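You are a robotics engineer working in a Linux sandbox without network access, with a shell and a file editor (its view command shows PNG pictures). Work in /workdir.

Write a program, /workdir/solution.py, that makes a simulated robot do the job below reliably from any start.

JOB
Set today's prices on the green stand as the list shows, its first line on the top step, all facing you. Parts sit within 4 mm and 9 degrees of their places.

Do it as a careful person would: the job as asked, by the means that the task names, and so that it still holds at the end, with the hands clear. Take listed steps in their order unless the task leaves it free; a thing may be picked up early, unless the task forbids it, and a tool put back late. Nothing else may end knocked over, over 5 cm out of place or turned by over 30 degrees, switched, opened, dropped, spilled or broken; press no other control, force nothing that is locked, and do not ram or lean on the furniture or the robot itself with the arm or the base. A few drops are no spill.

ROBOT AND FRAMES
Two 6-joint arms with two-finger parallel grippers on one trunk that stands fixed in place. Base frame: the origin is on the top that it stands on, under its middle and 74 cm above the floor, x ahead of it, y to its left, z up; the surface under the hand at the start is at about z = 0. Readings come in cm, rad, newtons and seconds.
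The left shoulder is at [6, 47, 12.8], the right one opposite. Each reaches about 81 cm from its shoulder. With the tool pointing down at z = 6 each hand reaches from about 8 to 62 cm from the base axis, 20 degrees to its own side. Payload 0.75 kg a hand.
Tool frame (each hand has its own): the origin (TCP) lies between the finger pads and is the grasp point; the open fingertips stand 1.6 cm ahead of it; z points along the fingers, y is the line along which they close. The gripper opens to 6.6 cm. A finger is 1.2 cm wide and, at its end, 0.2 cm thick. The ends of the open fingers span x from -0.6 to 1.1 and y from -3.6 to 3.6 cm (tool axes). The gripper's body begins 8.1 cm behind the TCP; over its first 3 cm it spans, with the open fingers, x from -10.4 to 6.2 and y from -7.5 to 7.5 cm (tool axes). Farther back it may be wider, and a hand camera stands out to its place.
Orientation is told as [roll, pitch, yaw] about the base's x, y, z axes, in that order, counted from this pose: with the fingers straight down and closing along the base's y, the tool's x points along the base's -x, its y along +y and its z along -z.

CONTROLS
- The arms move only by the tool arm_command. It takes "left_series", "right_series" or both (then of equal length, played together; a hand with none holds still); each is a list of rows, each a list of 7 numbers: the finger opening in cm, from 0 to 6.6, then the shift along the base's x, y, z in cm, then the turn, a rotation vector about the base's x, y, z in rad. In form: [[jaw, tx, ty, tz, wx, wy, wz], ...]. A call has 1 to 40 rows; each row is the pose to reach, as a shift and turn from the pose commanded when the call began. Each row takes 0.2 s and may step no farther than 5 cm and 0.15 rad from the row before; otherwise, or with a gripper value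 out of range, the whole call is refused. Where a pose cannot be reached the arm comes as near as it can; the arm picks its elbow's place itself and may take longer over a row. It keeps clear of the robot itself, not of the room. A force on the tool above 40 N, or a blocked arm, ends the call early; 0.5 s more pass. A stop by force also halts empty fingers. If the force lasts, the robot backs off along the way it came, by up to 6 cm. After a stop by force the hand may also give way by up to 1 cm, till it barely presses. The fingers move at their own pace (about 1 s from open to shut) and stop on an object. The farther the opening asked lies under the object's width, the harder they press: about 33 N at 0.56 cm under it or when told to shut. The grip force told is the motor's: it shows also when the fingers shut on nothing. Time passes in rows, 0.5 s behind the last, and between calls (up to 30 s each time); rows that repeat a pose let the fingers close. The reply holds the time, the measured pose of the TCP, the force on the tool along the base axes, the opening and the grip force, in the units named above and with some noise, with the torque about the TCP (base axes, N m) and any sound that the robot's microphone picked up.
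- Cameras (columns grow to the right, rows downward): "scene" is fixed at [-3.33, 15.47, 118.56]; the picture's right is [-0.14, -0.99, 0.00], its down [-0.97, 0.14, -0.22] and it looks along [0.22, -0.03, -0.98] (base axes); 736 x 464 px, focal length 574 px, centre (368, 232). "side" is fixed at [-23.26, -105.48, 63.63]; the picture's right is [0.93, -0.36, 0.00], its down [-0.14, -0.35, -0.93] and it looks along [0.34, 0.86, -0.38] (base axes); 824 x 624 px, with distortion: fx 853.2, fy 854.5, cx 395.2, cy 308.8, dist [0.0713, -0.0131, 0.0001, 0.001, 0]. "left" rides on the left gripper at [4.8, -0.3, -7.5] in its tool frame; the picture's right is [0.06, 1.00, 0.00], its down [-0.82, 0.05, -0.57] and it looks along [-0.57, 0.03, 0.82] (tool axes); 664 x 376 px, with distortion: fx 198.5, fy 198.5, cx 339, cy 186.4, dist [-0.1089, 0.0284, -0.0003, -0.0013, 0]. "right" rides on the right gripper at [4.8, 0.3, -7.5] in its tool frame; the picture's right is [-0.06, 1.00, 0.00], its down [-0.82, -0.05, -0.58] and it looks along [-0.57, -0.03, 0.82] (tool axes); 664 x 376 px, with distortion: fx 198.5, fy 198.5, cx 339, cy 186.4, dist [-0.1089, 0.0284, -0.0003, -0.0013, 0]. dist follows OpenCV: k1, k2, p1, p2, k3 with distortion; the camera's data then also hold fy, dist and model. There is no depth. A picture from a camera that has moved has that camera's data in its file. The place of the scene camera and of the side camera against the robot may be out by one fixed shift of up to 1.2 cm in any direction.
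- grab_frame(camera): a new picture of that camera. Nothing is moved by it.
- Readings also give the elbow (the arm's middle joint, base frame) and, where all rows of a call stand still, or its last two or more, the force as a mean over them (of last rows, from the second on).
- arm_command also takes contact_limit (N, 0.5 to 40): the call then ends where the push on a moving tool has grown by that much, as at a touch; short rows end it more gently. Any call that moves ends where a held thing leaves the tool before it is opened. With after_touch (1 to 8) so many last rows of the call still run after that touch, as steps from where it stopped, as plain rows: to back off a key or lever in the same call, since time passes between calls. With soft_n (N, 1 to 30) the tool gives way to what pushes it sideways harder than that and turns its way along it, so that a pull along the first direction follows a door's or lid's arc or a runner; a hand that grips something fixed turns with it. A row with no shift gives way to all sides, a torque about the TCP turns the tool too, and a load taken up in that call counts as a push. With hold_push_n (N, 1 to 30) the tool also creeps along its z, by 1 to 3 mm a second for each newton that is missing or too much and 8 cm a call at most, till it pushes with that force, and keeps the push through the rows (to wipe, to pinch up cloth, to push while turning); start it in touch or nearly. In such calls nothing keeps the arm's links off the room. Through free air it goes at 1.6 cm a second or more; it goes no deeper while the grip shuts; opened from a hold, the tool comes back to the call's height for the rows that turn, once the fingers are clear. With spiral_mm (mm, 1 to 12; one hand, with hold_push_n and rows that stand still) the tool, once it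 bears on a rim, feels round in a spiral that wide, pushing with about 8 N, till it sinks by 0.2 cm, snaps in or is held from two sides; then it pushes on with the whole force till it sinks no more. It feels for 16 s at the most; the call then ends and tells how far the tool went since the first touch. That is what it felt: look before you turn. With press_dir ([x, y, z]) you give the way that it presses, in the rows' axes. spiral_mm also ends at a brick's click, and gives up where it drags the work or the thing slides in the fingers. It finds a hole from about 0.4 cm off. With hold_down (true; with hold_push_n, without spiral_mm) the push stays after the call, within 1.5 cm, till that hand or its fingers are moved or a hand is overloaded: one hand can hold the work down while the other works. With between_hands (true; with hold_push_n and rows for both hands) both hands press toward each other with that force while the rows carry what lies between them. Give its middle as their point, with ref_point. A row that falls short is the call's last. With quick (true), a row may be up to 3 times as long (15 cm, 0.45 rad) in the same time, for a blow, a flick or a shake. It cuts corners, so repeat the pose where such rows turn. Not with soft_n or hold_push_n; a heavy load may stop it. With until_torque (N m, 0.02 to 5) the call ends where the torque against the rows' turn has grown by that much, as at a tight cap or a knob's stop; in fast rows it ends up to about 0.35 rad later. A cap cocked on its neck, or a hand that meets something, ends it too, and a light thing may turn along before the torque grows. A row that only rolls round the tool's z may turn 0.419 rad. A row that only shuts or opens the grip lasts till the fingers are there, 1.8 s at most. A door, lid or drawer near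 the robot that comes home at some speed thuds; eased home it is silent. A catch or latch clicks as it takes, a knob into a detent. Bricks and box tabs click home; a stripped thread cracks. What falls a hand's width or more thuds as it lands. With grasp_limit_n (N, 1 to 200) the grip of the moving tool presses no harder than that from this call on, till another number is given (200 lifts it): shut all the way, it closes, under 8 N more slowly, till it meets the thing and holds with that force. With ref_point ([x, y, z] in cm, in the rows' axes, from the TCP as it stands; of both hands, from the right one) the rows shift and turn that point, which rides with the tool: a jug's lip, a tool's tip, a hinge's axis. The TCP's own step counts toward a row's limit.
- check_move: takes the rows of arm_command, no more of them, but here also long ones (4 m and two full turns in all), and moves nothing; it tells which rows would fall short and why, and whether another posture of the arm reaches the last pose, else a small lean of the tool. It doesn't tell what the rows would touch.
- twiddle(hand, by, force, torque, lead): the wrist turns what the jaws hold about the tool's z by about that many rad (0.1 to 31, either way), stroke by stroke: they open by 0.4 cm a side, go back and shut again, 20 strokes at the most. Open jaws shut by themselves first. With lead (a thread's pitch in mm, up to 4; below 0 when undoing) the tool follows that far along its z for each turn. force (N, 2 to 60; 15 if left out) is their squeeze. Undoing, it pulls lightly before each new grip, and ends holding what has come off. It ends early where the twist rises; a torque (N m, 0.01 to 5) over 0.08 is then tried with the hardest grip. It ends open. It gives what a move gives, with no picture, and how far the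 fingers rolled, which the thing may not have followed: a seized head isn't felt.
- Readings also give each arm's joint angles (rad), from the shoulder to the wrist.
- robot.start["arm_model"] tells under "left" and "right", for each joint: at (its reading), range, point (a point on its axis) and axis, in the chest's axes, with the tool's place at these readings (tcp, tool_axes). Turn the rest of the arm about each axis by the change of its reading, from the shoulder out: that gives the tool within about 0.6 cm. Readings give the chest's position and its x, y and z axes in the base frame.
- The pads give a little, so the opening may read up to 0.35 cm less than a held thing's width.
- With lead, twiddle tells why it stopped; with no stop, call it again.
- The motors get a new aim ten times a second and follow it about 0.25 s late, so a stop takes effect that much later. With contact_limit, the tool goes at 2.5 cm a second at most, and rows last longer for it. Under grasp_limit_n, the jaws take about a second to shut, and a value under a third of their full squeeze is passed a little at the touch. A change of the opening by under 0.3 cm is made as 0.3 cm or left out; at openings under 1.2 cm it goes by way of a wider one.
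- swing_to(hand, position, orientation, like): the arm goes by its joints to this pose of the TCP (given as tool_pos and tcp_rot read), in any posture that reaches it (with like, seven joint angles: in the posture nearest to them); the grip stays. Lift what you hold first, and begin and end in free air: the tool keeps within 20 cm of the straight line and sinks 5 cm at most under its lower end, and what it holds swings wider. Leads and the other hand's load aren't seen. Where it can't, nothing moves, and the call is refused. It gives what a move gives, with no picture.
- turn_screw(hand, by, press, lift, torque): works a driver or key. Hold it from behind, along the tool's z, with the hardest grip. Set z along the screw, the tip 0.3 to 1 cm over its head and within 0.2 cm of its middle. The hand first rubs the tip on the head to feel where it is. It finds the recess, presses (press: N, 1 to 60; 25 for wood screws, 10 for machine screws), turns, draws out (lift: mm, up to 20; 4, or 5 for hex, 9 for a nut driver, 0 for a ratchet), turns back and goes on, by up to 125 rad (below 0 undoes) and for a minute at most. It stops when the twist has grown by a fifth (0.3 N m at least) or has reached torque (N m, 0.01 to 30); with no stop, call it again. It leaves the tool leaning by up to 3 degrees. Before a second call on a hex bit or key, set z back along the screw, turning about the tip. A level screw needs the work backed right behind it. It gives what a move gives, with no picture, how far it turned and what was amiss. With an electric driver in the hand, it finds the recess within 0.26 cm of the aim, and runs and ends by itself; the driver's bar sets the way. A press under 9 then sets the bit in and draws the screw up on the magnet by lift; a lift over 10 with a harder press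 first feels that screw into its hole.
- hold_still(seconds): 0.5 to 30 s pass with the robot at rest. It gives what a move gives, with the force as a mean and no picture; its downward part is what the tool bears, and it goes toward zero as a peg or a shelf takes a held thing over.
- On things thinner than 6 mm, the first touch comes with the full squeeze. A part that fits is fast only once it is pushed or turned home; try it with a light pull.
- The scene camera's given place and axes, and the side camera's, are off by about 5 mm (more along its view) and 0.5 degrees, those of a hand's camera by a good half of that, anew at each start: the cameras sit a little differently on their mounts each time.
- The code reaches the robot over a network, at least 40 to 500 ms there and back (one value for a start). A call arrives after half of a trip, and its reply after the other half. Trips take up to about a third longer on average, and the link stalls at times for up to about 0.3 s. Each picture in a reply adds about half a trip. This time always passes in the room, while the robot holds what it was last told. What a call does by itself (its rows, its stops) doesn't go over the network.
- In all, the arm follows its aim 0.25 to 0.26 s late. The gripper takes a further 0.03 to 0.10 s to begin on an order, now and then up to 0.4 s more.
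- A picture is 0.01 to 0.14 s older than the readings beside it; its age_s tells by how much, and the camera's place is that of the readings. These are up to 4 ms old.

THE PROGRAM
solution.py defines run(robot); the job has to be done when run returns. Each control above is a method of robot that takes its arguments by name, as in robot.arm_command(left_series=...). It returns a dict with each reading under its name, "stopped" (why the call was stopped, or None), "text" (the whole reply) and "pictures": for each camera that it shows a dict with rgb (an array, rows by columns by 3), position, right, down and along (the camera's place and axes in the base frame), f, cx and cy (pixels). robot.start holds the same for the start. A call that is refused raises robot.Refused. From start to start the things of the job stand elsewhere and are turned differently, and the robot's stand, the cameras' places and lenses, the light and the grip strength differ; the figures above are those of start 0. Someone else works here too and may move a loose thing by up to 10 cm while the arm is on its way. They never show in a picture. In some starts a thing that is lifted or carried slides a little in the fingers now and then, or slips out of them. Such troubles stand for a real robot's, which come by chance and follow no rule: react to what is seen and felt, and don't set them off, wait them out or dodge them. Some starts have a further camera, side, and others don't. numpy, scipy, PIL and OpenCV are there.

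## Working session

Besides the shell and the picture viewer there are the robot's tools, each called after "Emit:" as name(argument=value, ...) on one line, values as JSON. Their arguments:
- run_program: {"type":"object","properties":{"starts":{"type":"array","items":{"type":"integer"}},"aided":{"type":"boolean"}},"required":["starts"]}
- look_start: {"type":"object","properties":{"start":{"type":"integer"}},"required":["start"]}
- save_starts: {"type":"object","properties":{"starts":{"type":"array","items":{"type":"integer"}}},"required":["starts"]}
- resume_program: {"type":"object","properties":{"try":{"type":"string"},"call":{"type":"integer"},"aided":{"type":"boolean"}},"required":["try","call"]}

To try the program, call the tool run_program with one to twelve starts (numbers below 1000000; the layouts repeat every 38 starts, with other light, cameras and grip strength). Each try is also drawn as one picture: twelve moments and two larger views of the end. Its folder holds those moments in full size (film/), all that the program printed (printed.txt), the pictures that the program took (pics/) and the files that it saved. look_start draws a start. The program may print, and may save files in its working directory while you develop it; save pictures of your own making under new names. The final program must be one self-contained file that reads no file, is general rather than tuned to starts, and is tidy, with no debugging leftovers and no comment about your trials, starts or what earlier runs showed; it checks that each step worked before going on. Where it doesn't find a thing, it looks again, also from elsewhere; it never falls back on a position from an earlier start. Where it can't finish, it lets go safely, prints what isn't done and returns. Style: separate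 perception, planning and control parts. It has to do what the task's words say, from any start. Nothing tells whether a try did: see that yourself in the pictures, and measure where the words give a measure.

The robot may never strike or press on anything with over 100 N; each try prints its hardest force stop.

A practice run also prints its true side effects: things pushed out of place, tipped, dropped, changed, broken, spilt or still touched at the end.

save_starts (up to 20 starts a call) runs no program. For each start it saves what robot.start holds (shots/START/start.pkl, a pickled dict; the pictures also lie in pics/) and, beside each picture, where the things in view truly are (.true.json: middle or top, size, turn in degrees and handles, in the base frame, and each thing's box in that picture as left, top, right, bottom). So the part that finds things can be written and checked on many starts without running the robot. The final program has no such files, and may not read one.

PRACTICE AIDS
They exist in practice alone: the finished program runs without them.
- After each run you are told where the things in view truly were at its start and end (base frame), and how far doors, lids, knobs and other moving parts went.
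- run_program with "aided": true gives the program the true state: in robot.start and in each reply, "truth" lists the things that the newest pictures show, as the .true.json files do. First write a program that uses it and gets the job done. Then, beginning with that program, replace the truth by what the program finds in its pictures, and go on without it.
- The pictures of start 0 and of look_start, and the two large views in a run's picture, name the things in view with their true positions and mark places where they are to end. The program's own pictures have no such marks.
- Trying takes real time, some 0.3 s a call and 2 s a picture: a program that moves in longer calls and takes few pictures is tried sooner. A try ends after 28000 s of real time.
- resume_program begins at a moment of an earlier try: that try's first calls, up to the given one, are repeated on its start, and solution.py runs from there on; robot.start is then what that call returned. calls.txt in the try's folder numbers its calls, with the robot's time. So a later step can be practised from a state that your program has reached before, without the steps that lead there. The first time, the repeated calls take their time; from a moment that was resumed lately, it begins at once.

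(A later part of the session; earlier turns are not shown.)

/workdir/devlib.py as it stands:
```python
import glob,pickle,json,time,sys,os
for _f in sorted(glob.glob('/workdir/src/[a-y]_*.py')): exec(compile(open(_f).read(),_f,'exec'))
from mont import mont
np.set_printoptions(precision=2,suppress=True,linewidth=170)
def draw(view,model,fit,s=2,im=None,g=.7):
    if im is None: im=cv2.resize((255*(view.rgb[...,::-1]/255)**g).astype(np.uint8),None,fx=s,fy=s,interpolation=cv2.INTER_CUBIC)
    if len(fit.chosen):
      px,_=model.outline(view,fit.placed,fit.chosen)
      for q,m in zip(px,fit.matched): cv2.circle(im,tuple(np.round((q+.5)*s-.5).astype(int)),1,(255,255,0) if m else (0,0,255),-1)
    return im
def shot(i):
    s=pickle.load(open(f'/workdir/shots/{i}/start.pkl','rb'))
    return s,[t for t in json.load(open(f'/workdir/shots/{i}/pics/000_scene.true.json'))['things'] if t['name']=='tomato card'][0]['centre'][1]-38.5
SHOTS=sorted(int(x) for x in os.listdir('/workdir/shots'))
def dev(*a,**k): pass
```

```bash
cd /workdir && cat src/i_job.py src/f_plan.py
```

```text
# =============================================================================
# The job
# =============================================================================

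RACK_VIEWS = ((-7, -5.5, 19), (-7, -3, 19), (-7.5, -8, 16), (-5, -5, 23), (-1, -5, 17), (4, 3, 22))
LIST_VIEWS = ((19, 33, 0.7, 0.0), (23, 38, 0.58, 0.0), (21, 30, 0.82, 0.0), (23, 36, 0.66, 0.45), (23, 28, 0.66, -0.5))
TRIES = 3


class Job:
    """What is known about the table, and the steps of the job."""

    def __init__(self, robot):
        self.robot = robot
        self.hands = {side: Hand(robot, side) for side in OUTWARD}
        self.stand, self.racks = make_stand(), {side: make_rack(side) for side in OUTWARD}
        self.fixtures = [self.stand, *self.racks.values()]
        self.lines, self.done = None, []

    def fixed_views(self):
        """New pictures from the cameras that stand still, each taken when it is asked for."""
        for camera in ("scene", "side"):
            if camera in self.robot.start["pictures"]:
                yield View(self.robot.grab_frame(camera=camera)["pictures"][camera])

    def use(self, side):
        """A hand, with the other one out of its way."""
        for other, hand in self.hands.items():
            if other != side:
                hand.park()
        return self.hands[side]

    def find_fixtures(self):
        missing = list(self.fixtures)
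        for shift in ([0, 0, 0], [-6, 6, 4]):
            for side, hand in self.hands.items():
                hand.arm.travel([pose(np.multiply(shift, [1, OUTWARD[side], 1])) @ rest_pose(side)], 4.5)
            for view in self.fixed_views():
                for fixture in list(missing):
                    found, share = find_fixture(view, fixture)
                    dev("fixture", name=fixture.name, share=share, at=None if found is None else found[:3, 3])  # DEV
                    if share > 0.55:
                        fixture.pose = found
                        missing.remove(fixture)
                if not missing:
                    return
        raise Trouble(f"the {missing[0].name} is not to be seen")

    def survey_rack(self, side):
        """Read the tiles and the cards in a rack, from as many places as that takes."""
        rack = self.racks[side]
        front = rack.slots[0].mouth[0]
        for x, y, z in ((-front, 1.5, 26), *RACK_VIEWS):
            if all(slot.piece.legibility > WELL_READ for slot in rack.slots if slot.piece):
                return
            with attempt():
                hand = self.use(side)
                hand.arm.jaw = AJAR
                hand.travel([rack.pose @ pose([front + x, y * OUTWARD[side], z], working_axes(side))], 4.5)
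                _, view = hand.look(rack)
                for slot in rack.slots:
                    read_slot(view, slot)
                dev("rack", seen=str([None if s.piece is None else (s.piece.digit, round(float(s.piece.legibility), 2)) if s.width == 4 else round(hue(s.piece.colour)) for s in rack.slots]))  # DEV

    def list_views(self):
        """Pictures that may show the list: the fixed cameras' first, then the hands'."""
        yield from self.fixed_views()
        for side, (x, y, pitch, yaw) in itertools.product(OUTWARD, LIST_VIEWS):
            axes = turn([0, 0, yaw * OUTWARD[side]]) @ turn([0, -pitch, 0]) @ DOWN
            with attempt():
                hand = self.use(side)
                hand.arm.jaw = WIDE_OPEN
                hand.travel([pose([x, y * OUTWARD[side], 38], axes)], 4.5)
            yield self.hands[side].picture()

    def read_prices(self):
        """Read the list, and again from elsewhere while the racks do not hold all that it asks for."""
        for self.lines in read_lists(self.list_views()):
            if len(self.plan()) == len(self.stand.slots):
                break
        if self.lines is None:
            raise Trouble("the price list cannot be read")

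    def plan(self):
        return plan_moves(self.lines, self.stand, self.racks, {side: hand.arm.chain for side, hand in self.hands.items()})

    def move(self, side, source, target):
        """Bring a piece into its slot of the stand. If it is not seen to sit there, set it in once more."""
        hand = self.use(side)
        lean = choose_lean(hand.arm.chain, side, source.piece, target)
        dev("move", side=side, src=(source.row, source.column), dst=(target.row, target.column), lean=np.degrees(lean), seat=target.seat(), stand=self.stand.pose)  # DEV
        for slot in (source, target):
            hand.pick(slot, lean, self.fixtures)
            hand.place(target, self.fixtures)
            dev("seated", ok=hand.sees_seated(target))  # DEV
            if hand.sees_seated(target):
                self.done.append(target)
                return

    def free_hand(self, side, source):
        """Put what a hand still holds back into its rack, best where it came from, and lift the hand clear."""
        hand = self.hands[side]
        hand.picture(); list(self.fixed_views())  # DEV
        for slot in (source, *reversed(source.fixture.slots)):
            if hand.piece and hand.holds() and slot.piece is None and slot.width == hand.piece.width:
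                with attempt():
                    hand.place(slot, self.fixtures)
        with attempt():
            hand.let_go()
        with attempt():
            hand.park()
        list(self.fixed_views())  # DEV

    def fill_stand(self):
        """Make the planned moves. After a failed one, look at the rack again and plan anew."""
        failed = []
        while moves := [move for move in self.plan() if failed.count(move[2]) < TRIES]:
            side, source, target = moves[0]
            try:
                self.move(side, source, target)
            except Trouble as trouble:
                dev("trouble", text=str(trouble))  # DEV
                print(f"Trying again, as {trouble}.")
                failed.append(target)
                self.free_hand(side, source)
                self.survey_rack(side)

    def do(self):
        self.find_fixtures()
        for hand in self.hands.values():
            hand.calibrate()
        for side in ("right", "left"):
            self.survey_rack(side)
        self.read_prices()
        self.fill_stand()

    def finish(self):
        """Take the hands away and tell what is left undone."""
        for hand in self.hands.values():
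            with attempt():
                hand.park()
        next(self.fixed_views())  # DEV
        undone = [slot for slot in self.stand.slots if slot not in self.done]
        for slot in undone:
            print(f"Not done: {slot} " + ("has a piece that was not seen to sit right." if slot.piece else "is empty."))
        if not undone:
            print("The prices are set.")


def run(robot):
    job = Job(robot)
    with attempt():
        job.do()
    job.finish()

# =============================================================================
# Planning
# =============================================================================

DOWN = np.diag([-1.0, 1.0, -1.0])
OUTWARD = {"left": 1, "right": -1}
WIDE_OPEN, AJAR = 6.6, 2.4
PADS = np.array([0.3, 0, 1.2])
COMFORTABLE_STRETCH = 56.5
CLEARANCE = 2.5
HUE_TOLERANCE = 0.55


def working_axes(side, lean=0.0):
    """Fingers down and closing along x, the camera on the arm's own side, leaning away from it."""
    outward = OUTWARD[side]
    return turn([-outward * lean, 0, 0]) @ turn([0, 0, -outward * np.pi / 2]) @ DOWN


def rest_pose(side, lean=0.0):
    return pose([25, 52 * OUTWARD[side], 27], working_axes(side, lean))


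def grasp_pose(side, piece, lean, inward=0.0):
    """The tool in the piece's frame: the fingertips pinch its faces, a card's nearer to the camera."""
    axes = working_axes(side, lean)
    along = OUTWARD[side] * (0.3 * (piece.width - TILE_WIDTH) - inward)
    return pose([0, along, PIECE_HEIGHT - 1.9 + 0.5 * lean] - axes @ PADS, axes)


def skyline(fixtures, first, last, margin):
    """Height of the highest thing near the straight way between two points."""
    way = np.linspace(first[:3], last[:3], 40)
    top = 0.0
    for fixture in fixtures:
        model = fixture.model()
        local = transform(inverse(fixture.pose), way)[:, None, :2]
        near = np.all((local > model.low[:, :2] - margin) & (local < model.high[:, :2] + margin), axis=2).any(0)
        top = max([top, *model.high[near, 2]])
    return top


def carrying_height(fixtures, piece, first, last):
    """How high a piece's foot has to be carried between two points."""
    return skyline(fixtures, first, last, np.array([2.5, piece.width / 2 + 2.5])) + CLEARANCE


def choose_lean(chain, side, piece, target):
    """The least lean of the hand with which the arm holds the piece well over its target."""
    over = raised(target.seat(), PIECE_HEIGHT + CLEARANCE)
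    for lean in np.radians(np.arange(6 if piece.width == TILE_WIDTH else 12, 46, 3)):
        if chain.stretch(over @ grasp_pose(side, piece, lean)) < COMFORTABLE_STRETCH:
            break
    return lean


def mismatch(piece, target, lines):
    """How badly a piece fits what the list asks for in a slot of the stand; from 1 on it is wrong."""
    line = lines[STEPS - 1 - target.row]
    if piece.width != target.width or not piece.legibility:
        return np.inf
    if target.column == 0:
        return hue_gap(piece.colour, line.colour) / HUE_TOLERANCE
    return 0.0 if piece.digit == line.digits[target.column - 1] else np.inf


def plan_moves(lines, stand, racks, chains):
    """(side, source, target) for each empty slot of the stand that a piece in the racks fits.

    The steps are filled from the bottom up, so the hand never works in front of taller pieces,
    and within a step the far reaches come first, while the leaning hand has room.
    """
    targets = [slot for slot in stand.slots if slot.piece is None]
    sources = [(side, slot) for side, rack in racks.items() for slot in rack.slots if slot.piece]
    costs = np.full((len(targets), len(sources)), 1e3)
    for (i, target), (j, (side, source)) in itertools.product(enumerate(targets), enumerate(sources)):
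        wrong = mismatch(source.piece, target, lines)
        if wrong < 1:
            costs[i, j] = 20 * wrong + (chains[side].stretch(target.seat() @ pose(axes=DOWN)) / 50) ** 4
    moves = [(*sources[j], targets[i]) for i, j in zip(*linear_sum_assignment(costs)) if costs[i, j] < 1e3]
    return sorted(moves, key=lambda move: (move[2].row, -chains[move[0]].stretch(move[2].seat() @ pose(axes=DOWN))))
```

```bash
cd /workdir && cat src/g_arm.py src/d_piece.py
```

```text
# =============================================================================
# Control: one arm, moved by its own readings
# =============================================================================

class Trouble(Exception):
    """A step did not work."""


@contextlib.contextmanager
def attempt():
    """Tell of a step that does not work, and go on."""
    try:
        yield
    except Trouble as trouble:
        dev("trouble", text=str(trouble))  # DEV
        print(f"A step failed: {trouble}.")


class Chain:
    """The arm's kinematics."""

    TURNING = [0, 1, 3, 4, 5, 6]

    def __init__(self, start, side):
        model = start["arm_model"][side]
        chest = np.array(start["chest position"], float)
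        self.rest = np.array(model["at"])[self.TURNING]
        self.points = np.array(model["point"])[self.TURNING] + chest
        self.axes = unit(np.array(model["axis"])[self.TURNING])
        self.tool = pose(model["tcp"] + chest, turn(turn_vector(np.array(model["tool_axes"]).T)))
        self.shoulder = self.points[1]
        self.wrist = transform(inverse(self.tool), self.points[4])

    def forward(self, joints):
        """The tool's pose, and how it shifts and turns with each joint."""
        frame, points, axes = np.eye(4), [], []
        for point, axis, angle in zip(self.points, self.axes, joints - self.rest):
            points.append(transform(frame, point))
            axes.append(frame[:3, :3] @ axis)
            rotation = turn(axis * angle)
            frame = frame @ pose(point - rotation @ point, rotation)
        tool = frame @ self.tool
        return tool, np.hstack([np.cross(axes, tool[:3, 3] - points), axes]).T

    def solve(self, goal, joints):
        for _ in range(6):
            tool, jacobian = self.forward(joints)
            step = np.linalg.solve(jacobian.T @ jacobian + 1e-3 * np.eye(6), jacobian.T @ difference(goal, tool))
            joints = joints + step / max(1, np.abs(step).max() / 0.4)
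        return joints

    def stretch(self, tool):
        """Distance from the shoulder to the wrist with the tool at this pose."""
        return np.linalg.norm(transform(tool, self.wrist) - self.shoulder)


class Friction:
    """Tracks how far each joint's command must lead before the joint follows.

    lead is the command's place within the joint's dead band and play is half that band's width;
    a small Kalman filter per joint corrects both whenever a joint is seen to slide or to stick.
    """

    def __init__(self):
        self.play = np.array([4.0, 15.0, 7.0, 8.0, 5.0, 4.0]) * 1e-3
        self.lead = np.zeros(6)
        self.cover = np.zeros((6, 2, 2))
        self.travelled(np.zeros((1, 6)))

    def travelled(self, steps):
        """A long move was made, by these joint steps."""
        for step in steps:
            self.lead = np.clip(self.lead + step, -self.play, self.play)
        self.cover[:, 0, 1] = self.cover[:, 1, 0] = 0
        self.cover[:, 0, 0] = (0.35 * self.play) ** 2
        self.cover[:, 1, 1] = np.minimum(self.cover[:, 1, 1] + (0.15 * self.play) ** 2, (0.25 * self.play) ** 2)

    def slack(self, wanted):
        """What to add to the command before each joint starts to turn the wanted way."""
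        way = np.sign(wanted)
        doubt = np.sqrt(np.maximum(self.cover[:, 0, 0] + self.cover[:, 1, 1] - 2 * way * self.cover[:, 0, 1], 0))
        pressing = self.lead - np.clip(self.lead, -1.15 * self.play, 1.15 * self.play)
        return way * np.maximum(self.play - way * (self.lead - pressing) - 0.5 * doubt, 0) - pressing

    def nudged(self, ordered, wanted, moved):
        self.lead += ordered - moved
        for joint, way in enumerate(np.sign(wanted)):
            surplus = way * self.lead[joint] - self.play[joint]
            slid = way * moved[joint] > 5e-4
            if way == 0 or not (slid or surplus > 0):
                continue
            row = np.array([way, -1.0])
            cover = self.cover[joint] + np.diag([5e-4, 3e-4]) ** 2
            gain = cover @ row / (row @ cover @ row + 7e-4 ** 2)
            self.lead[joint] -= gain[0] * surplus
            self.play[joint] = np.clip(self.play[joint] - gain[1] * surplus, 1e-3, 0.04)
            self.cover[joint] = cover - np.outer(gain, row @ cover)


class Arm:
    """Turns poses and small corrections into rows for the robot."""

    def __init__(self, robot, side):
        self.robot, self.side = robot, side
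        self.chain = Chain(robot.start, side)
        self.friction = Friction()
        self.note(robot.start)
        self.jaw = min(self.opening, WIDE_OPEN)

    def note(self, reply):
        angles = reply[self.side + "_tcp_rot"]
        self.reading = pose(reply[self.side + "_tool_pos"], Rotation.from_euler("xyz", angles).as_matrix() @ DOWN)
        self.joints = np.array(reply[self.side + "_joint angles"])[Chain.TURNING]
        self.opening = reply[self.side + "_gripper_width"]
        self.force = np.array(reply[self.side + "_wrist_force"])
        self.stopped = reply["stopped"] or ("out of reach" if "out of reach" in reply["text"] else None)

    def commanded(self):
        return self.chain.forward(self.joints + self.friction.lead)[0]

    def play(self, origin, poses):
        rows = [[float(self.jaw)] + difference(goal, origin).tolist() for goal in poses]
        try:
            self.note(self.robot.arm_command(**{self.side + "_series": rows}))
        except self.robot.Refused as refusal:
            raise Trouble(f"a move of the {self.side} arm was refused: {refusal}") from refusal

    def check(self):
        if self.stopped:
            raise Trouble(f"the {self.side} arm was stopped: {self.stopped}")

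    def reaches(self, step):
        """Whether the arm could make this shift and turn."""
        reply = self.robot.check_move(**{self.side + "_series": [[float(self.jaw), *map(float, step)]]})
        return "short by" not in reply["text"]

    def travel(self, waypoints, pace=3.0):
        """Go through the waypoints in straight lines that start and end gently."""
        here = origin = self.commanded()
        poses = []
        for goal in waypoints:
            step = difference(goal, here)
            count = int(np.ceil(1.5 * max(np.linalg.norm(step[:3]) / pace, np.linalg.norm(step[3:]) / 0.14, 1)))
            shares = np.arange(1, count + 1) / count
            poses += [displaced(here, step * share * share * (3 - 2 * share)) for share in shares]
            here = goal
        poses.append(here)
        for first in range(0, len(poses), 40):
            part = poses[first:first + 40]
            joints = [self.joints + self.friction.lead]
            for goal in part:
                joints.append(self.chain.solve(goal, joints[-1]))
            self.play(origin, part)
            self.friction.travelled(np.diff(joints, axis=0))
            self.check()
            origin = part[-1]

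    def nudge(self, step, point, tolerance, pace=0.6, free=True):
        """Shift and turn a point of the tool by a little, taking up each joint's slack first.

        Joints that would have to reverse are spared where the tolerance allows. Without free, the
        tool may meet something, so nothing is learnt from a joint that does not follow.
        """
        tool, jacobian = self.chain.forward(self.joints)
        jacobian[:3] += np.cross(jacobian[3:].T, tool[:3, :3] @ point).T
        scaled, aim = jacobian / tolerance[:, None], step / tolerance
        options = []
        for used in itertools.product((1.0, 0.0), repeat=6):
            columns = scaled * used
            solver = np.linalg.solve(columns.T @ columns + 4 * np.eye(6), columns.T)
            scatter = (4e-4 * np.array(used) + 0.08 * np.abs(self.friction.slack(solver @ aim))) * scaled
            options.append((np.sum((scaled @ solver @ aim - aim) ** 2) + np.sum(scatter ** 2), solver))
        solver = min(options[:-1], key=lambda option: option[0])[1]
        wanted = solver @ aim
        outcome = difference(self.chain.forward(self.joints + wanted)[0] @ pose(point), tool @ pose(point))
        wanted += solver @ (scaled @ wanted - outcome / tolerance)
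        slack = self.friction.slack(wanted)

        before, command = self.joints, self.joints + self.friction.lead
        count = int(np.ceil(max(np.linalg.norm(step[:3]) / pace, np.abs(wanted).max() / 0.05)))
        path = [*np.linspace(command, command + slack, 2 + int(np.abs(slack).max() / 0.035))[1:],
                *np.linspace(command + slack, command + slack + wanted, 1 + count)[1:]]
        self.play(self.commanded(), [self.chain.forward(joints)[0] for joints in path + 2 * path[-1:]])
        if self.stopped or free and np.abs(wanted).max() > 0.06:
            self.friction.travelled([slack + wanted])
        else:
            self.friction.nudged(slack + wanted, wanted * free, self.joints - before)
        dev("nudge", side=self.side, wanted=wanted, slack=slack, moved=self.joints - before, play=self.friction.play.copy(), q=before, free=free)  # DEV
        self.check()

    def grip(self, jaw, rows=3):
        self.jaw, before = jaw, self.joints
        self.play(np.eye(4), [np.eye(4)] * rows)
        self.friction.nudged(np.zeros(6), np.zeros(6), self.joints - before)


# =============================================================================
# Perception: one piece, seen edge-on by the hand that is at it
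# =============================================================================

def rim_breaks(view, placed, rim):
    """Where the colour changes along a line on a piece's rim: the points, and how strongly."""
    dense = np.vstack([np.linspace(first, last, 60, endpoint=False) for first, last in zip(rim, rim[1:])])
    lengths = np.r_[0, np.cumsum(np.linalg.norm(np.diff(view.project(transform(placed, dense)), axis=0), axis=1))]
    even = np.stack([np.interp(np.arange(0, lengths[-1] + 4, 0.5), lengths, column) for column in dense.T], 1)
    pixels = view.project(transform(placed, even[:, None] + np.outer(np.linspace(-0.12, 0.12, 5), [1, 0, 0])))
    profile = gaussian_filter1d(view.colours(pixels).mean(1), 1.2, axis=0)
    slope = np.linalg.norm(np.gradient(profile, axis=0), axis=1)
    peaks = np.flatnonzero((slope >= maximum_filter1d(slope, 9)) & view.shows(pixels[:, 2], 1))
    peaks = peaks[(peaks >= 8) & (peaks < len(slope) - 8)]
    sharp, broad = (tint(profile[peaks + reach]) - tint(profile[peaks - reach]) for reach in (4, 8))
    strength = np.minimum(np.linalg.norm(sharp, axis=1), np.linalg.norm(2 * sharp - broad, axis=1))
    keep = np.sort(np.argsort(-strength)[:min(10, np.sum(strength > 0.035))])
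    return even[peaks[keep]], strength[keep]


class Slide:
    """How far a piece has shifted (y, z) and turned in its own plane, searched for on a grid.

    The evidence is where the colour breaks along the piece's rim: at the foot and the top of the
    camera's end, whose y has the sign near, and at the top of the other end.
    """

    GRID = np.stack(np.meshgrid(np.arange(-15, 16) * 0.04, np.arange(-36, 21) * 0.05, np.arange(-17, 18) * 0.015,
                                indexing="ij"), -1)
    PIVOT = np.array([0, 0, 4.2])

    def __init__(self, piece, placed, near, pinch=0.0):
        self.first, self.near, self.pinch, self.step = placed, near, pinch, np.zeros(3)
        self.eye = inverse(placed)[:3, 3]
        end = near * piece.width / 2
        self.rim = np.array([[0, end, 0], [0, end, 2.2], [0, end, PIECE_HEIGHT], [0, -end, PIECE_HEIGHT]])
        arms = (self.rim - self.PIVOT) @ [0, 1, 1j]
        moved = arms * np.exp(1j * self.GRID[..., 2:]) + (self.GRID @ [1, 1j, 0])[..., None] + 1j * self.PIVOT[2]
        self.bearings = self.bearing(moved.real, moved.imag)

    def bearing(self, y, z):
        return self.near * np.arctan2(self.eye[1] - y, self.eye[2] - z)

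    def placed(self):
        """The piece's likely pose in the camera's frame."""
        return self.first @ pose(self.PIVOT + [0, *self.step[:2]], turn([self.step[2], 0, 0])) @ pose(-self.PIVOT)

    def odds(self, end_play):
        """Between two pictures a piece mostly stays, now and then sags, and seldom is knocked askew."""
        events = ((1.0, [0, 0, 0], [0.05 + end_play / 2, 0.04, 0.006]),
                  (0.05, [0, -0.35, 0.04 * self.pinch], [0.07, 0.3, 0.01 + 0.03 * abs(self.pinch)]),
                  (0.0025, [0, 0, 0], [0.25, 0.5, 0.14]))
        return sum(weight * np.exp(-0.5 * np.sum(((self.GRID - self.step - change) / spread) ** 2, -1))
                   for weight, change, spread in events)

    def observe(self, view, foot_seen, end_play=0.0):
        """Follow the piece into a new picture. Gives the number of corners that show where they should."""
        beyond, placed = np.array([0, 2.5 * self.near, 0]), self.placed()
        breaks, strength = rim_breaks(view, placed, [self.rim[0] + beyond, *self.rim, self.rim[-1] - beyond])
        _, y, z = transform(inverse(self.first) @ placed, breaks).T
        scale = np.arange(-0.5, 1.6, 0.001)
        pixels = (scale[:, None] - self.bearing(y, z)) * view.focal[1]
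        support = np.log1p(np.exp(-0.5 * (pixels / 1.2) ** 2) @ (60 * np.minimum(strength / 0.2, 1) ** 3))
        passed = (pixels > 0) @ np.maximum(strength - 0.1, 0)
        corners = np.interp(self.bearings[..., [0, 2, 3] if foot_seen else [2, 3]], scale, support)
        amiss = np.interp(self.bearings[..., 2:] - 0.025, scale, passed)
        amiss -= np.interp(self.bearings[..., [0 if foot_seen else 1, 2]] + 0.025, scale, passed)
        odds = self.odds(end_play) * np.exp(corners.sum(-1) - np.clip(15 * amiss, 0, 3).sum(-1))
        best = self.GRID.reshape(-1, 3)[odds.argmax()]
        odds *= np.all(np.abs(self.GRID - best) < [0.1, 0.12, 0.02], axis=-1)
        self.step = np.tensordot(odds, self.GRID, 3) / odds.sum()
        return int(np.sum(np.tensordot(odds, corners, 3) > odds.sum()))


def pinched(hold):
    """A piece's pose in the tool once the pads have centred it and pressed it flat between them."""
    normal = [0, np.sign(hold[1, 0]), 0]
    axes = turn(np.cross(hold[:3, 0], normal)) @ hold[:3, :3]
    return pose(transform(hold, Slide.PIVOT) * [1, 0, 1], axes) @ pose(-Slide.PIVOT)


def foot_in_sight(view, slide, fixture):
    """Whether the foot of a piece's near end shows, with no other piece behind it to blend with."""
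    to_fixture = inverse(fixture.pose) @ view.pose
    eye, model = to_fixture[:3, 3], fixture.model()
    sight = transform(to_fixture @ slide.placed(), slide.rim[0] + [[0, 0, 0], [0, 0.5 * slide.near, 0]]) - eye
    distance, _, box = model.cast(eye, unit(sight))
    on_piece = np.isfinite(distance) & np.isclose((model.high - model.low)[box, 0], PIECE_THICKNESS)
    beyond_end = slide.near * (inverse(slide.placed())[1, 3] - slide.rim[0, 1]) > 1
    return beyond_end and distance[0] > np.linalg.norm(sight[0]) and not on_piece.any()


def stands_in(view, slot, near):
    """Whether a view from over a slot shows the top of its piece where that is when the piece is seated."""
    for lean in (0.0, -0.035, 0.035, -0.07, 0.07):
        placed = inverse(view.pose) @ slot.seat() @ pose(axes=turn([0, lean, 0]))
        colour = view.median_colour(transform(placed, slot.piece.top()))
        if colour is None or np.linalg.norm(chroma(colour) - chroma(slot.piece.colour)) > 0.4:
            continue
        slide = Slide(slot.piece, placed, near)
        corners = slide.observe(view, False, SLOT_END_PLAY)
        dev("stands", lean=lean, corners=corners, step=slide.step)  # DEV
        if corners >= (2 if slot.width == CARD_WIDTH else 1) and np.all(np.abs(slide.step) < [0.35, 0.35, 0.07]):
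            return True
    return False
```

```bash
cd /workdir && cat src/a_geom.py src/b_parts.py src/z_dev.py; cat mv.py lg.py mkdev.sh
```

```text
import contextlib
import copy
import itertools

import cv2
import numpy as np
from scipy.ndimage import gaussian_filter, gaussian_filter1d, maximum_filter1d
from scipy.optimize import linear_sum_assignment
from scipy.spatial.transform import Rotation


# =============================================================================
# Geometry (cm, rad; a pose is a 4 x 4 matrix)
# =============================================================================

def turn(vector):
    return Rotation.from_rotvec(vector).as_matrix()


def turn_vector(matrix):
    return Rotation.from_matrix(matrix).as_rotvec()


def pose(position=(0, 0, 0), axes=None):
    result = np.eye(4)
    result[:3, 3] = position
    if axes is not None:
        result[:3, :3] = axes
    return result


def inverse(frame):
    return pose(-frame[:3, :3].T @ frame[:3, 3], frame[:3, :3].T)


def transform(frame, points):
    return np.asarray(points, float) @ frame[:3, :3].T + frame[:3, 3]


def difference(goal, now):
    """Shift and turn, in the parent's axes, that lead from one pose to the other."""
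    return np.r_[goal[:3, 3] - now[:3, 3], turn_vector(goal[:3, :3] @ now[:3, :3].T)]


def displaced(frame, step):
    return pose(frame[:3, 3] + step[:3], turn(step[3:]) @ frame[:3, :3])


def raised(frame, height):
    return pose([0, 0, height]) @ frame


def unit(vectors):
    return vectors / (np.linalg.norm(vectors, axis=-1, keepdims=True) + 1e-12)


# =============================================================================
# The parts: sizes and rough colours of the pieces, the stand and the racks
#
# A fixture's frame has x from its front to its back and z up. A piece's frame sits in the middle
# of its foot, with y along its width and z up; its face looks along -x.
# =============================================================================

TABLE = np.array([170.0, 155.0, 120.0])
GREEN = ((25, 80, 42), (20, 64, 34))
WOOD = ((125, 88, 48), (100, 68, 38))
CREAM = (200, 190, 140)
WHITE = (215, 208, 200)
PAPER = (215, 205, 185)

TILE_WIDTH, CARD_WIDTH, PIECE_HEIGHT, PIECE_THICKNESS = 4.0, 8.0, 6.0, 0.5
SLOT_GAP, SLOT_END_PLAY = 0.87, 0.2
ROW_PITCH = 5.2
STEPS = 4


class Piece:
    """A number tile or a produce card. Its legibility stays 0 until it has been read."""

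    def __init__(self, width, colour=WHITE, digit=None, legibility=0.0):
        self.width, self.colour = width, np.array(colour, float)
        self.digit, self.legibility = digit, legibility
        self.low = np.array([-PIECE_THICKNESS / 2, -width / 2, 0])
        self.high = np.array([PIECE_THICKNESS / 2, width / 2, PIECE_HEIGHT])

    def box(self, foot=(0, 0, 0), trust=1.0):
        return self.low + foot, self.high + foot, self.colour, 0.68 * self.colour, trust

    def corners(self):
        return np.array(list(itertools.product(*zip(self.low, self.high))))

    def top(self):
        return np.linspace([0, -0.4 * self.width, PIECE_HEIGHT], [0, 0.4 * self.width, PIECE_HEIGHT], 20)


class Slot:
    """A pocket that holds one piece upright. trust tells how far that piece's edges may serve as landmarks."""

    def __init__(self, fixture, row, column, mouth, width, depth):
        self.fixture, self.row, self.column = fixture, row, column
        self.mouth, self.width, self.depth = np.array(mouth, float), width, depth
        self.floor = self.mouth - [0, 0, depth]
        self.piece = None
        self.trust = 1.0

    def __str__(self):
        return f"slot {self.column + 1} of step {self.row + 1} of the {self.fixture.name}"

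    def seat(self):
        """The pose, in the base frame, of a piece that sits here."""
        return self.fixture.pose @ pose(self.floor)

    def opening(self):
        half = np.array([SLOT_GAP / 2, self.width / 2 + SLOT_END_PLAY, 0.005])
        shade = 0.22 * np.array(self.fixture.colour)
        return self.mouth - half, self.mouth + half, shade, shade, 0.5


class Fixture:
    """The stand or a rack."""

    def __init__(self, name, colour):
        self.name, self.colour = name, colour
        self.steps, self.marks, self.slots = [], [], []
        self.pose = None

    def model(self):
        contents = [slot.piece.box(slot.floor, slot.trust) if slot.piece else slot.opening() for slot in self.slots]
        return Model(self.steps + self.marks + contents)


def make_stand():
    """Four steps, each with a card slot and three tile slots behind cream strips."""
    stand = Fixture("green stand", GREEN[0])
    columns = ((8.5, CARD_WIDTH), (0.5, TILE_WIDTH), (-5.1, TILE_WIDTH), (-10.3, TILE_WIDTH))
    for row in range(STEPS):
        front, top = ROW_PITCH * row - 9.4, 2.0 + 2.2 * row
        stand.steps.append(([front, -14, 0], [min(front + ROW_PITCH, 9.4), 14, top], *GREEN, 1))
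        for column, (y, width) in enumerate(columns):
            half = width / 2 + 0.09
            stand.marks.append(([front + 0.38, y - half, top], [front + 0.92, y + half, top + 0.03], CREAM, CREAM, 1))
            stand.slots.append(Slot(stand, row, column, [front + 1.6, y, top], width, 1.6))
    return stand


def make_rack(side):
    """Wooden steps, each with two tile slots and, at the outer end, a card slot; taken as full until read."""
    rack = Fixture(side + " rack", WOOD[0])
    rows, outward = (3, 1) if side == "left" else (4, -1)
    columns = ((-7, TILE_WIDTH), (-2, TILE_WIDTH), (5, CARD_WIDTH))
    for row in range(rows):
        x, top = ROW_PITCH * (row - (rows - 1) / 2), 1.5 + 1.2 * row
        front, back = x - (2.7 if row else 1.6), x + (2.5 if row < rows - 1 else 1.6)
        rack.steps.append(([front, -10, 0], [back, 10, top], *WOOD, 1))
        for column, (y, width) in enumerate(columns):
            slot = Slot(rack, row, column, [x, outward * y, top], width, 1.2)
            slot.piece, slot.trust = Piece(width), float(width == TILE_WIDTH)
            rack.slots.append(slot)
    return rack


import pickle as _pk, traceback as _tb, time as _tm
_LOG = []
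def dev(kind, **data):
    for k, v in list(data.items()):
        if isinstance(v, Model): data[k] = {a: getattr(v, a) for a in ("low", "high", "top", "side", "trust") if hasattr(v, a)}
        elif isinstance(v, (Fit, Piece)): data[k] = {a: b for a, b in vars(v).items() if a != "obs"}
    _LOG.append((kind, data))
class _Proxy:
    def __init__(s, r): s.r = r; s.start = r.start; s.Refused = r.Refused
    def __getattr__(s, name):
        def call(**k):
            r = getattr(s.r, name)(**k)
            c = dict(r); c["pictures"] = {n: {a: b for a, b in p.items() if a != "rgb"} for n, p in r.get("pictures", {}).items()}
            _LOG.append((name, dict(args=k, reply=c))); return r
        return call
_run = run
def run(robot):
    t = _tm.process_time()
    _LOG.append(("start", dict(reply={k: v for k, v in robot.start.items() if k != "pictures"})))
    try: _run(_Proxy(robot))
    except Exception: print(_tb.format_exc()[-900:])
    _pk.dump(_LOG, open("log.pkl", "wb")); print("cpu", round(_tm.process_time() - t))
"""mv.py RUN index [n]: estimate vs truth through one move"""
from lg import *
L=load(sys.argv[1]);i0=int(sys.argv[2]);mv=L[i0][1];YS=[13.5,5.5,-.1,-5.3]
sh=[t for t in L[0][1]['reply']['truth'] if t['name']=='tomato card'][0]['centre'][1]-38.5
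print('lean',mv['lean']);r,c=mv['dst'];T=np.array([16.2+5.2*r,YS[c]+sh,3.4+2.2*r]);n=0;lo,hi=(int(sys.argv[3]),int(sys.argv[4])) if len(sys.argv)>3 else (0,999)
for i in range(i0+1,len(L)):
    k,e=L[i]
    if k=='move': break
    if k=='arm_command': F=e['reply'][mv['side']+'_wrist_force'];op=e['reply'][mv['side']+'_gripper_width']
    if k=='grab_frame': tr=e['reply'].get('truth',[])
    if k=='look': lk=e
    if k in('trouble','seated'): print(i,k,line(k,e))
    if k=='held' and L[i+1][0]!='held':
        n+=1
        if not lo<=n<=hi: continue
        P=inverse(mv['seat'])@e['at'];est=transform(P,[0,0,3])-[0,0,3]
        t=min(tr,key=lambda t:np.linalg.norm(np.array(t.get('centre',[0,0,0]))-T-est));d=np.array(t['centre'])-T
        print(i,'%.2f'%lk['fit']['share'],'est %.2f %.2f %.2f r %.0f %.0f %.0f'%(*est,*np.degrees(turn_vector(P[:3,:3]))),'| %.1f %.1f %.1f t%d y%d |'%(*d,t['tilt'],t['yaw']+90),'c%d'%e['corners']+'n'*(not e['foot']),'s %.2f %.2f %.0f'%(*e['step'][:2],np.degrees(e['step'][2])),'F %d %d %d'%tuple(F),op)
"""usage: lg.py RUN [from to kinds]  -> prints log;  lg.py RUN pic i j k -> v/a.png overlays for log entries"""
from devlib import *
def load(run):
    d=glob.glob(f'/workdir/runs/*{run}')[0];L=pickle.load(open(d+'/log.pkl','rb'))
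    files=[f for f in sorted(glob.glob(d+'/pics/*.png'),key=lambda f:int(os.path.basename(f).split('_')[0])) if not os.path.basename(f).startswith('000')]
    n=0;cur=None
    for k,e in L:
        if k=='grab_frame':
            cur=dict(e['reply']['pictures'][e['args']['camera']]);cur['file']=files[n] if n<len(files) else None;n+=1
        e['pic']=cur
    return L
def getview(e):
    p=dict(e['pic']);p['rgb']=cv2.imread(p['file'])[...,::-1];return View(p)
def getmodel(e,sp=.4):
    m=e['model'];return Model(list(zip(m['low'],m['high'],m['top'],m['side'],m['trust'])),sp)
def getfit(e): f=e['fit'];return Fit(f['placed'],f['chosen'],f['matched'],f['covariance'])
def f6(v): return '[%5.2f %5.2f %5.2f |%5.1f %5.1f %5.1f]'%(*v[:3],*np.degrees(v[3:]))
def mi(v): return ' '.join('%d'%round(x*1000) for x in v)
def line(k,e):
    if k=='look': return f"{e['side'][0]} {e['name'][:7]} n{e['fit']['count']} {e['fit']['share']:.2f} jump{f6(e['jump'])} sp{e['span']}"
    if k=='held': return f"n{e['fit']['count']} {e['fit']['share']:.2f} jump{f6(e['jump'])} c{e.get('corners')}{' SLID' if e.get('slid') else ''}{'' if e.get('foot') else ' nofoot'}"
    if k=='steer': return f6(e['error'])
    if k=='nudge': return f"w {mi(e['wanted'])} | m {mi(e['moved'])} | s {mi(e['slack'])} | p {mi(e['play'])}"
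    if k=='arm_command': return e['reply']['stopped'] or ([l for l in e['reply']['text'].split('\n') if 'sound' in l or 'heard' in l] or None)
    if k in('grab_frame','start'): return None
    return ' '.join(f'{a}={np.round(b,2) if isinstance(b,(float,np.ndarray)) else b}' for a,b in e.items() if a!='pic' and np.ndim(b)<2 and not isinstance(b,dict))
if __name__=='__main__':
    L=load(sys.argv[1]);a=sys.argv[2:]
    if a and a[0] in('pic','zoom','raw'):
        ims=[]
        for i in map(int,a[1:]):
            k,e=L[i];v=getview(e);s=2 if a[0]=='pic' else 4
            im=draw(v,getmodel(e,.2 if k=='held' else .4),getfit(e),s) if 'fit' in e and a[0]!='raw' else draw(v,None,Fit(None),s)
            ims.append(im[:480,340:1000] if s==2 else im[0:1080,1140:1560])
        cv2.imwrite('/workdir/v/a.png',mont(ims,min(3,len(ims)),660,480) if s==2 else mont(ims,len(ims),280,720))
    else:
        for i,(k,e) in list(enumerate(L))[int(a[0]) if a else 0:int(a[1]) if len(a)>1 else None]:
            if len(a)>2 and k not in a[2:]: continue
            t=line(k,e)
            if t: print(i,k,t)
cat src/[a-z]_*.py > solution.py
```

```bash
cd /workdir && python mv.py 011_start1 42 0 45
```

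```text
lean 36.0
74 0.84 est 0.17 -0.17 8.62 r -8 1 1 | 0.2 0.0 8.3 t4 y0 | c3 s -0.05 -0.06 -8 F -1 -7 -1 0.38
80 0.84 est -0.01 0.32 8.73 r -2 1 0 | 0.0 0.6 8.4 t2 y0 | c1 s -0.07 -0.06 -8 F 1 7 0 0.38
87 0.86 est 0.19 -0.70 3.30 r -4 -0 -1 | 0.2 -0.4 3.1 t6 y-1 | c3 s -0.04 -0.18 -14 F 1 5 0 0.38
93 0.83 est 0.09 0.09 3.50 r 0 -1 -1 | 0.1 0.4 3.3 t11 y-1 | c3 s -0.03 -0.18 -15 F 1 5 -1 0.38
101 0.87 est -0.06 0.02 3.24 r 0 -1 -0 | -0.1 0.4 3.1 t11 y0 | c3 s -0.03 -0.18 -15 F 0 0 1 0.38
108 0.91 est -0.02 -0.08 2.36 r 0 -1 -0 | 0.0 0.2 2.2 t11 y0 | c3 s -0.02 -0.17 -15 F 0 -1 0 0.38
115 0.88 est -0.13 -0.07 1.83 r -0 -1 0 | -0.1 0.2 1.7 t11 y0 | c3 s -0.03 -0.17 -15 F 1 -1 1 0.38
122 0.83 est -0.12 0.03 1.39 r -0 -1 0 | -0.1 0.3 1.2 t11 y0 | c2n s -0.03 -0.16 -15 F 1 -1 1 0.38
129 0.81 est -0.11 0.12 1.11 r -0 -1 0 | -0.1 0.4 0.9 t11 y0 | c2n s -0.03 -0.16 -15 F 0 0 1 0.38
136 0.77 est -0.06 0.29 1.10 r 1 -1 0 | -0.1 0.6 0.9 t11 y0 | c2n s -0.03 -0.16 -15 F -1 -2 6 0.38
143 0.79 est -0.08 0.24 1.02 r 0 -1 -0 | -0.1 0.6 0.9 t12 y0 | c2n s -0.03 -0.16 -15 F 0 -4 6 0.38
150 0.79 est 0.06 0.28 0.99 r 1 -0 -0 | 0.1 0.6 0.9 t13 y0 | c2n s -0.03 -0.16 -15 F -1 -3 8 0.38
157 0.85 est 0.07 -0.06 1.21 r -0 0 0 | 0.1 0.3 1.1 t12 y0 | c2n s -0.03 -0.15 -15 F 0 0 -3 0.38
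164 0.80 est 0.07 -0.06 0.97 r 1 0 -0 | 0.1 0.3 0.8 t13 y0 | c2n s -0.04 -0.15 -15 F 1 4 -1 0.38
171 0.81 est 0.08 0.06 0.99 r 2 0 -0 | 0.1 0.4 0.9 t14 y0 | c2n s -0.04 -0.15 -15 F 0 -1 6 0.38
178 0.79 est 0.09 0.17 0.95 r 1 0 0 | 0.1 0.5 0.8 t13 y0 | c2n s -0.04 -0.15 -15 F -2 -9 10 0.38
185 0.81 est 0.02 0.07 1.35 r 1 0 0 | 0.0 0.4 1.2 t13 y0 | c2n s -0.04 -0.15 -15 F 0 0 -2 0.38
192 0.76 est 0.01 0.09 1.00 r 0 0 1 | 0.0 0.4 0.9 t12 y0 | c2n s -0.04 -0.15 -15 F -1 -5 2 0.38
199 0.80 est 0.05 0.33 1.01 r 1 -0 0 | 0.0 0.7 0.9 t13 y0 | c2n s -0.04 -0.15 -15 F -2 -5 6 0.38
206 0.79 est 0.03 0.46 0.99 r 1 -0 -0 | 0.0 0.8 0.9 t14 y0 | c2n s -0.04 -0.14 -15 F 0 -4 7 0.38
213 0.81 est 0.03 0.49 0.97 r 1 -0 0 | 0.0 0.9 0.9 t14 y0 | c2n s -0.04 -0.14 -15 F 0 -5 8 0.38
220 0.82 est -0.05 0.40 1.35 r 1 -0 1 | -0.1 0.8 1.2 t13 y1 | c2n s -0.04 -0.14 -15 F 0 0 -3 0.38
227 0.82 est -0.06 -0.20 1.22 r -0 -1 0 | -0.1 0.2 1.1 t13 y1 | c2n s -0.04 -0.14 -15 F 2 5 -1 0.38
234 0.83 est 0.03 -0.20 0.99 r 1 -1 -0 | 0.0 0.2 0.9 t14 y0 | c2n s -0.04 -0.14 -15 F 1 3 0 0.38
241 0.82 est 0.03 -0.10 1.03 r 2 -0 -0 | 0.0 0.3 0.9 t15 y0 | c2n s -0.04 -0.14 -15 F 0 0 6 0.38
248 0.84 est 0.00 -0.03 0.99 r 1 -0 -0 | 0.0 0.3 0.9 t14 y0 | c2n s -0.04 -0.14 -15 F 0 -3 7 0.38
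255 0.81 est 0.01 -0.16 1.23 r 1 -1 0 | 0.0 0.2 1.1 t13 y0 | c2n s -0.04 -0.14 -15 F 0 0 -2 0.38
262 0.82 est -0.04 -0.04 1.46 r 1 -1 0 | 0.0 0.3 1.3 t13 y0 | c2n s -0.04 -0.14 -15 F 0 0 0 0.38
269 0.82 est -0.02 -0.07 1.54 r -0 -1 0 | 0.0 0.3 1.4 t13 y0 | c2n s -0.04 -0.14 -15 F 0 -1 -1 0.38
276 0.86 est 0.06 0.06 1.76 r 0 -0 0 | 0.1 0.4 1.6 t13 y0 | c3 s -0.01 -0.14 -15 F -3 0 -1 0.38
283 0.85 est 0.07 -0.01 1.48 r 1 -0 0 | 0.1 0.3 1.4 t14 y0 | c2n s -0.01 -0.14 -15 F 0 3 -2 0.38
290 0.79 est 0.05 -0.14 1.00 r 1 -0 0 | 0.0 0.2 0.9 t14 y0 | c2n s -0.01 -0.14 -15 F 0 1 2 0.38
297 0.80 est 0.08 0.09 0.97 r 1 0 0 | 0.1 0.4 0.8 t14 y0 | c2n s -0.01 -0.14 -15 F -3 -5 8 0.38
304 0.82 est 0.07 0.29 0.99 r 1 -0 0 | 0.1 0.6 0.9 t14 y0 | c2n s -0.00 -0.14 -15 F -2 -2 7 0.38
311 0.80 est 0.07 0.31 0.98 r 1 -0 0 | 0.1 0.6 0.9 t14 y0 | c2n s -0.00 -0.14 -15 F -4 -1 9 0.38
318 0.83 est 0.08 0.15 1.44 r 1 -0 0 | 0.1 0.5 1.3 t13 y0 | c2n s -0.00 -0.14 -15 F 0 6 -3 0.38
325 0.83 est 0.06 -0.16 1.10 r -0 -0 0 | 0.1 0.2 1.0 t12 y0 | c2n s -0.00 -0.14 -15 F 1 1 -2 0.38
332 0.78 est -0.03 0.04 0.94 r 0 1 0 | 0.0 0.4 0.8 t13 y0 | c2n s -0.00 -0.14 -15 F 0 -2 5 0.38
339 0.77 est -0.01 0.15 0.94 r 1 -0 0 | 0.0 0.5 0.8 t13 y0 | c2n s -0.00 -0.15 -15 F -1 -4 8 0.38
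346 0.81 est -0.04 0.28 0.98 r 2 0 0 | 0.0 0.6 0.9 t14 y0 | c2n s -0.00 -0.15 -15 F 1 1 6 0.38
353 0.81 est -0.07 0.09 1.39 r 1 0 0 | -0.1 0.4 1.3 t13 y0 | c2n s -0.00 -0.15 -15 F 1 4 -1 0.38
360 0.82 est 0.02 0.24 1.54 r 2 -0 0 | 0.0 0.6 1.4 t14 y0 | c2n s -0.00 -0.15 -15 F 1 3 -1 0.38
367 0.78 est -0.02 0.24 1.00 r 0 -0 0 | 0.0 0.6 0.9 t12 y0 | c2n s -0.00 -0.15 -15 F 0 -4 1 0.38
374 0.78 est -0.05 0.51 1.01 r 1 0 0 | 0.0 0.8 0.9 t13 y0 | c2n s -0.00 -0.15 -15 F 0 -5 6 0.38
381 0.78 est 0.00 0.60 1.02 r 1 -0 1 | 0.0 0.9 0.9 t14 y0 | c2n s -0.00 -0.15 -15 F 0 -4 6 0.38
428 trouble text=the piece does not go into slot 1 of step 1 of the green stand
```

```bash
cd /workdir && python lg.py 011_start1 42 100 look steer grasp gripped | head -40; cat jumps.py; cat t25.py; cat mkheld.py
```

```text
45 look r right r n278 0.76 jump[ 0.23  0.26  0.03 |  0.2   1.4   0.4] sp24
47 grasp inward=0.0
48 steer [-0.05 -0.09 -3.17 |  0.9  -0.8  -0.0]
52 look r right r n231 0.77 jump[ 0.03  0.03  0.01 |  0.0  -0.0  -0.1] sp8
53 steer [-0.00 -0.02  0.13 |  0.5  -0.0   0.1]
54 steer [-0.00 -0.02 -3.27 |  0.5  -0.0   0.1]
58 look r right r n236 0.78 jump[ 0.05  0.03 -0.01 |  0.1   0.0  -0.2] sp8
59 steer [-0.21  0.18 -0.11 |  0.1   0.3   1.1]
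63 look r right r n223 0.75 jump[ 0.02  0.00  0.01 | -0.1   0.1   0.0] sp8
64 steer [ 0.08 -0.01  0.06 | -0.3  -0.2  -0.2]
66 gripped opening=0.38
68 look r right r n196 0.86 jump[ 0.02  0.01  0.00 | -0.1   0.1   0.0] sp8
73 look r green s n359 0.84 jump[ 0.08  0.10 -0.18 |  0.2   1.6   0.8] sp56
75 steer [-0.11  0.59  0.95 |  8.2  -1.2  -0.6]
79 look r green s n327 0.84 jump[ 0.06 -0.03 -0.02 |  0.0   0.2   0.2] sp8
81 steer [ 0.05 -0.24  0.87 |  1.7  -0.8  -0.2]
82 steer [ 0.05 -0.24 -5.53 |  1.7  -0.8  -0.2]
86 look r green s n401 0.86 jump[ 0.08  0.07 -0.02 |  0.0   0.2  -0.1] sp24
88 steer [-0.21  0.94 -0.11 |  4.5   0.3   1.3]
92 look r green s n360 0.83 jump[ 0.03  0.04  0.00 |  0.1   0.2   0.2] sp8
94 steer [-0.14 -0.10 -0.30 | -0.1   1.0   0.5]
95 steer [-0.14 -0.10 -3.50 | -0.1   1.0   0.5]
"""crops before/after each jump of the slide estimate"""
from lg import *
ims=[]
for r in sys.argv[1:]:
  for d in sorted(glob.glob(f'/workdir/runs/{r}*')):
    L=load(os.path.basename(d));prev=None;done=False
    for i,(k,e) in enumerate(L):
        if k=='move': prev=None;mv=e;done=False
        if k=='look': lk=e
        if k=='held':
            e['cam']=lk['tool']@lk['mount']
            if prev is not None and not done and (abs(e['step'][2])>.06 or e['step'][1]>.2):
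                done=True;print(os.path.basename(d),i,mv['side'],mv['dst'],round(mv['lean']),prev['step'],e['step'],prev['foot'],e['foot'])
                w=8 if mv['dst'][1]==0 else 4;o=OUTWARD[mv['side']]
                for x in (prev,e):
                    v=getview(x);im=draw(v,None,Fit(None),3);px=v.project(transform(inverse(x['cam'])@x['at'],[[0,o*w/2,0],[0,o*w/2,6],[0,-o*w/2,6]]))
                    for p in (px+.5)*3: cv2.line(im,(int(p[0])+30,int(p[1])),(int(p[0])+60,int(p[1])),(0,255,255),1)
                    c=int(px[1,0]*3);ims.append(im[:810,c-70:c+70])
            prev=e
cv2.imwrite('v/a.png',np.hstack(ims[:14]))
from lg import *
import devlib
D=pickle.load(open('v/held.pkl','rb'));rng=np.random.default_rng(0);mode=sys.argv[1];ALL=[];t0=time.time();n=0;bad=0
devlib.TA,devlib.TB,devlib.PS=map(float,sys.argv[2:5]);verbose=len(sys.argv)>5
for m in D:
    hold=pinched(m['mount']@m['H']);H=inverse(m['mount'])@hold;p=transform(inverse(hold),PADS)[1]
    s=np.zeros(3)
    if mode=='sink': s=np.array([0,rng.uniform(.3,.8),-p*rng.uniform(0,.08)])
    if mode=='turn': s=np.array([rng.uniform(-.1,.1),rng.uniform(-.3,0),rng.choice([-1,1])*rng.uniform(.06,.14)])
    S=Slide(m['piece'],H@pose(Slide.PIVOT+[0,*s[:2]],turn([s[2],0,0]))@pose(-Slide.PIVOT),OUTWARD[m['side']],p);rows=[]
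    if mode=='real': S.observe(getview(dict(pic=m['ref'][1])),False)
    for i,pic,cam,fx,t in m['frames'][:99 if mode=='real' else 5]:
        v=getview(dict(pic=pic));v.pose=cam;foot=foot_in_sight(v,S,fx)
        c=S.observe(v,foot);P=cam@S.placed();n+=1
        rows.append([*(transform(P,[0,0,3])-t['centre'])[1:],np.degrees(np.arccos(P[2,2]))-t['tilt'],c,foot,i])
    rows=np.array(rows)
    if len(rows)<3: continue
    ALL.append(rows[-1,:3])
    if np.any(abs(rows[2:,:3])>[.22,.3,2.5]):
        bad+=1;keep=[0]
        for j in range(1,len(rows)):
            if np.any(abs(rows[j]-rows[keep[-1]])[:3]>[.15,.15,2]): keep.append(j)
        if verbose: print(m['key'],s if mode!='real' else '',len(rows),' '.join('%d(%.2f %.2f %.0f c%d%d)'%(j,*rows[j,:5]) for j in keep[:5]))
print(sys.argv[1:5],'bad',bad,'of',len(ALL),np.mean(ALL,0),np.std(ALL,0),round((time.time()-t0)/n,3))
"""collect pictures of held pieces with grasp-time hold and truth -> v/held.pkl (no pixels)"""
from lg import *
COL={'left':[None,(230,100,25),(200,30,25)],'right':[None,(70,160,35),(80,30,110),(220,170,20)]}
out=[]
for r in sys.argv[1:]:
 for d in sorted(glob.glob(f'/workdir/runs/{r}*')):
  L=load(os.path.basename(d))
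  if 'truth' not in L[0][1]['reply']: continue
  sh=[t for t in L[0][1]['reply']['truth'] if t['name']=='tomato card'][0]['centre'][1]-38.5
  FX={'green stand':make_stand(),'left rack':make_rack('left'),'right rack':make_rack('right')}
  for f,p in zip(FX.values(),([24,5+sh,0],[21,33.5+sh,0],[23.6,-23.5+sh,0])): f.pose=pose(p)
  for s in OUTWARD:
    for sl in FX[s+' rack'].slots: sl.piece=Piece(4) if sl.width==4 else COL[s][sl.row] and Piece(8,COL[s][sl.row])
  state=0;pc=None
  for i,(k,e) in enumerate(L):
    if k=='move':
        if pc: t=FX['green stand'].slots[4*mv['dst'][0]+mv['dst'][1]];t.piece=pc;t.trust=0
        mv=e;state=0;pc=None
    if k=='gripped': state=1
    if k=='grab_frame': tr=e['reply'].get('truth',[])
    if k=='look' and state and .2<e['opening']<.7:
        cam=FX[e['name']].pose@inverse(e['fit']['placed'])
        if state==1:
            if e['name']=='green stand': state=0;continue
            sl=FX[e['name']].slots[3*mv['src'][0]+mv['src'][1]];pc,sl.piece=sl.piece or pc,None
            H=inverse(cam)@sl.seat();state=2;cur=dict(key=f"{os.path.basename(d)}:{i} {e['side'][0]}{mv['dst'][0]}{mv['dst'][1]} L{mv['lean']:.0f}",H=H,piece=pc,side=e['side'],mount=e['mount'],frames=[],ref=(i,e['pic'],cam,copy.deepcopy(FX[e['name']])))
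            if mv['src']!=(3,2) and pc: out.append(cur)
            continue
        P=cam@H;c=transform(P,[0,0,3]);t=min(tr,key=lambda t:np.linalg.norm(np.array(t.get('centre',[0,0,0]))-c))
        if len(cur['frames'])>=16 or np.linalg.norm(np.array(t['centre'])-c)>1.5: state=0;continue
        t['touch']=e['name']=='green stand' and t['foot_top_z'][0]<2.05+2.2*mv['dst'][0]
        cur['frames'].append((i,e['pic'],cam,copy.deepcopy(FX[e['name']]),t))
pickle.dump(out,open('v/held.pkl','wb'));print(len(out),sum(len(o['frames']) for o in out))
```

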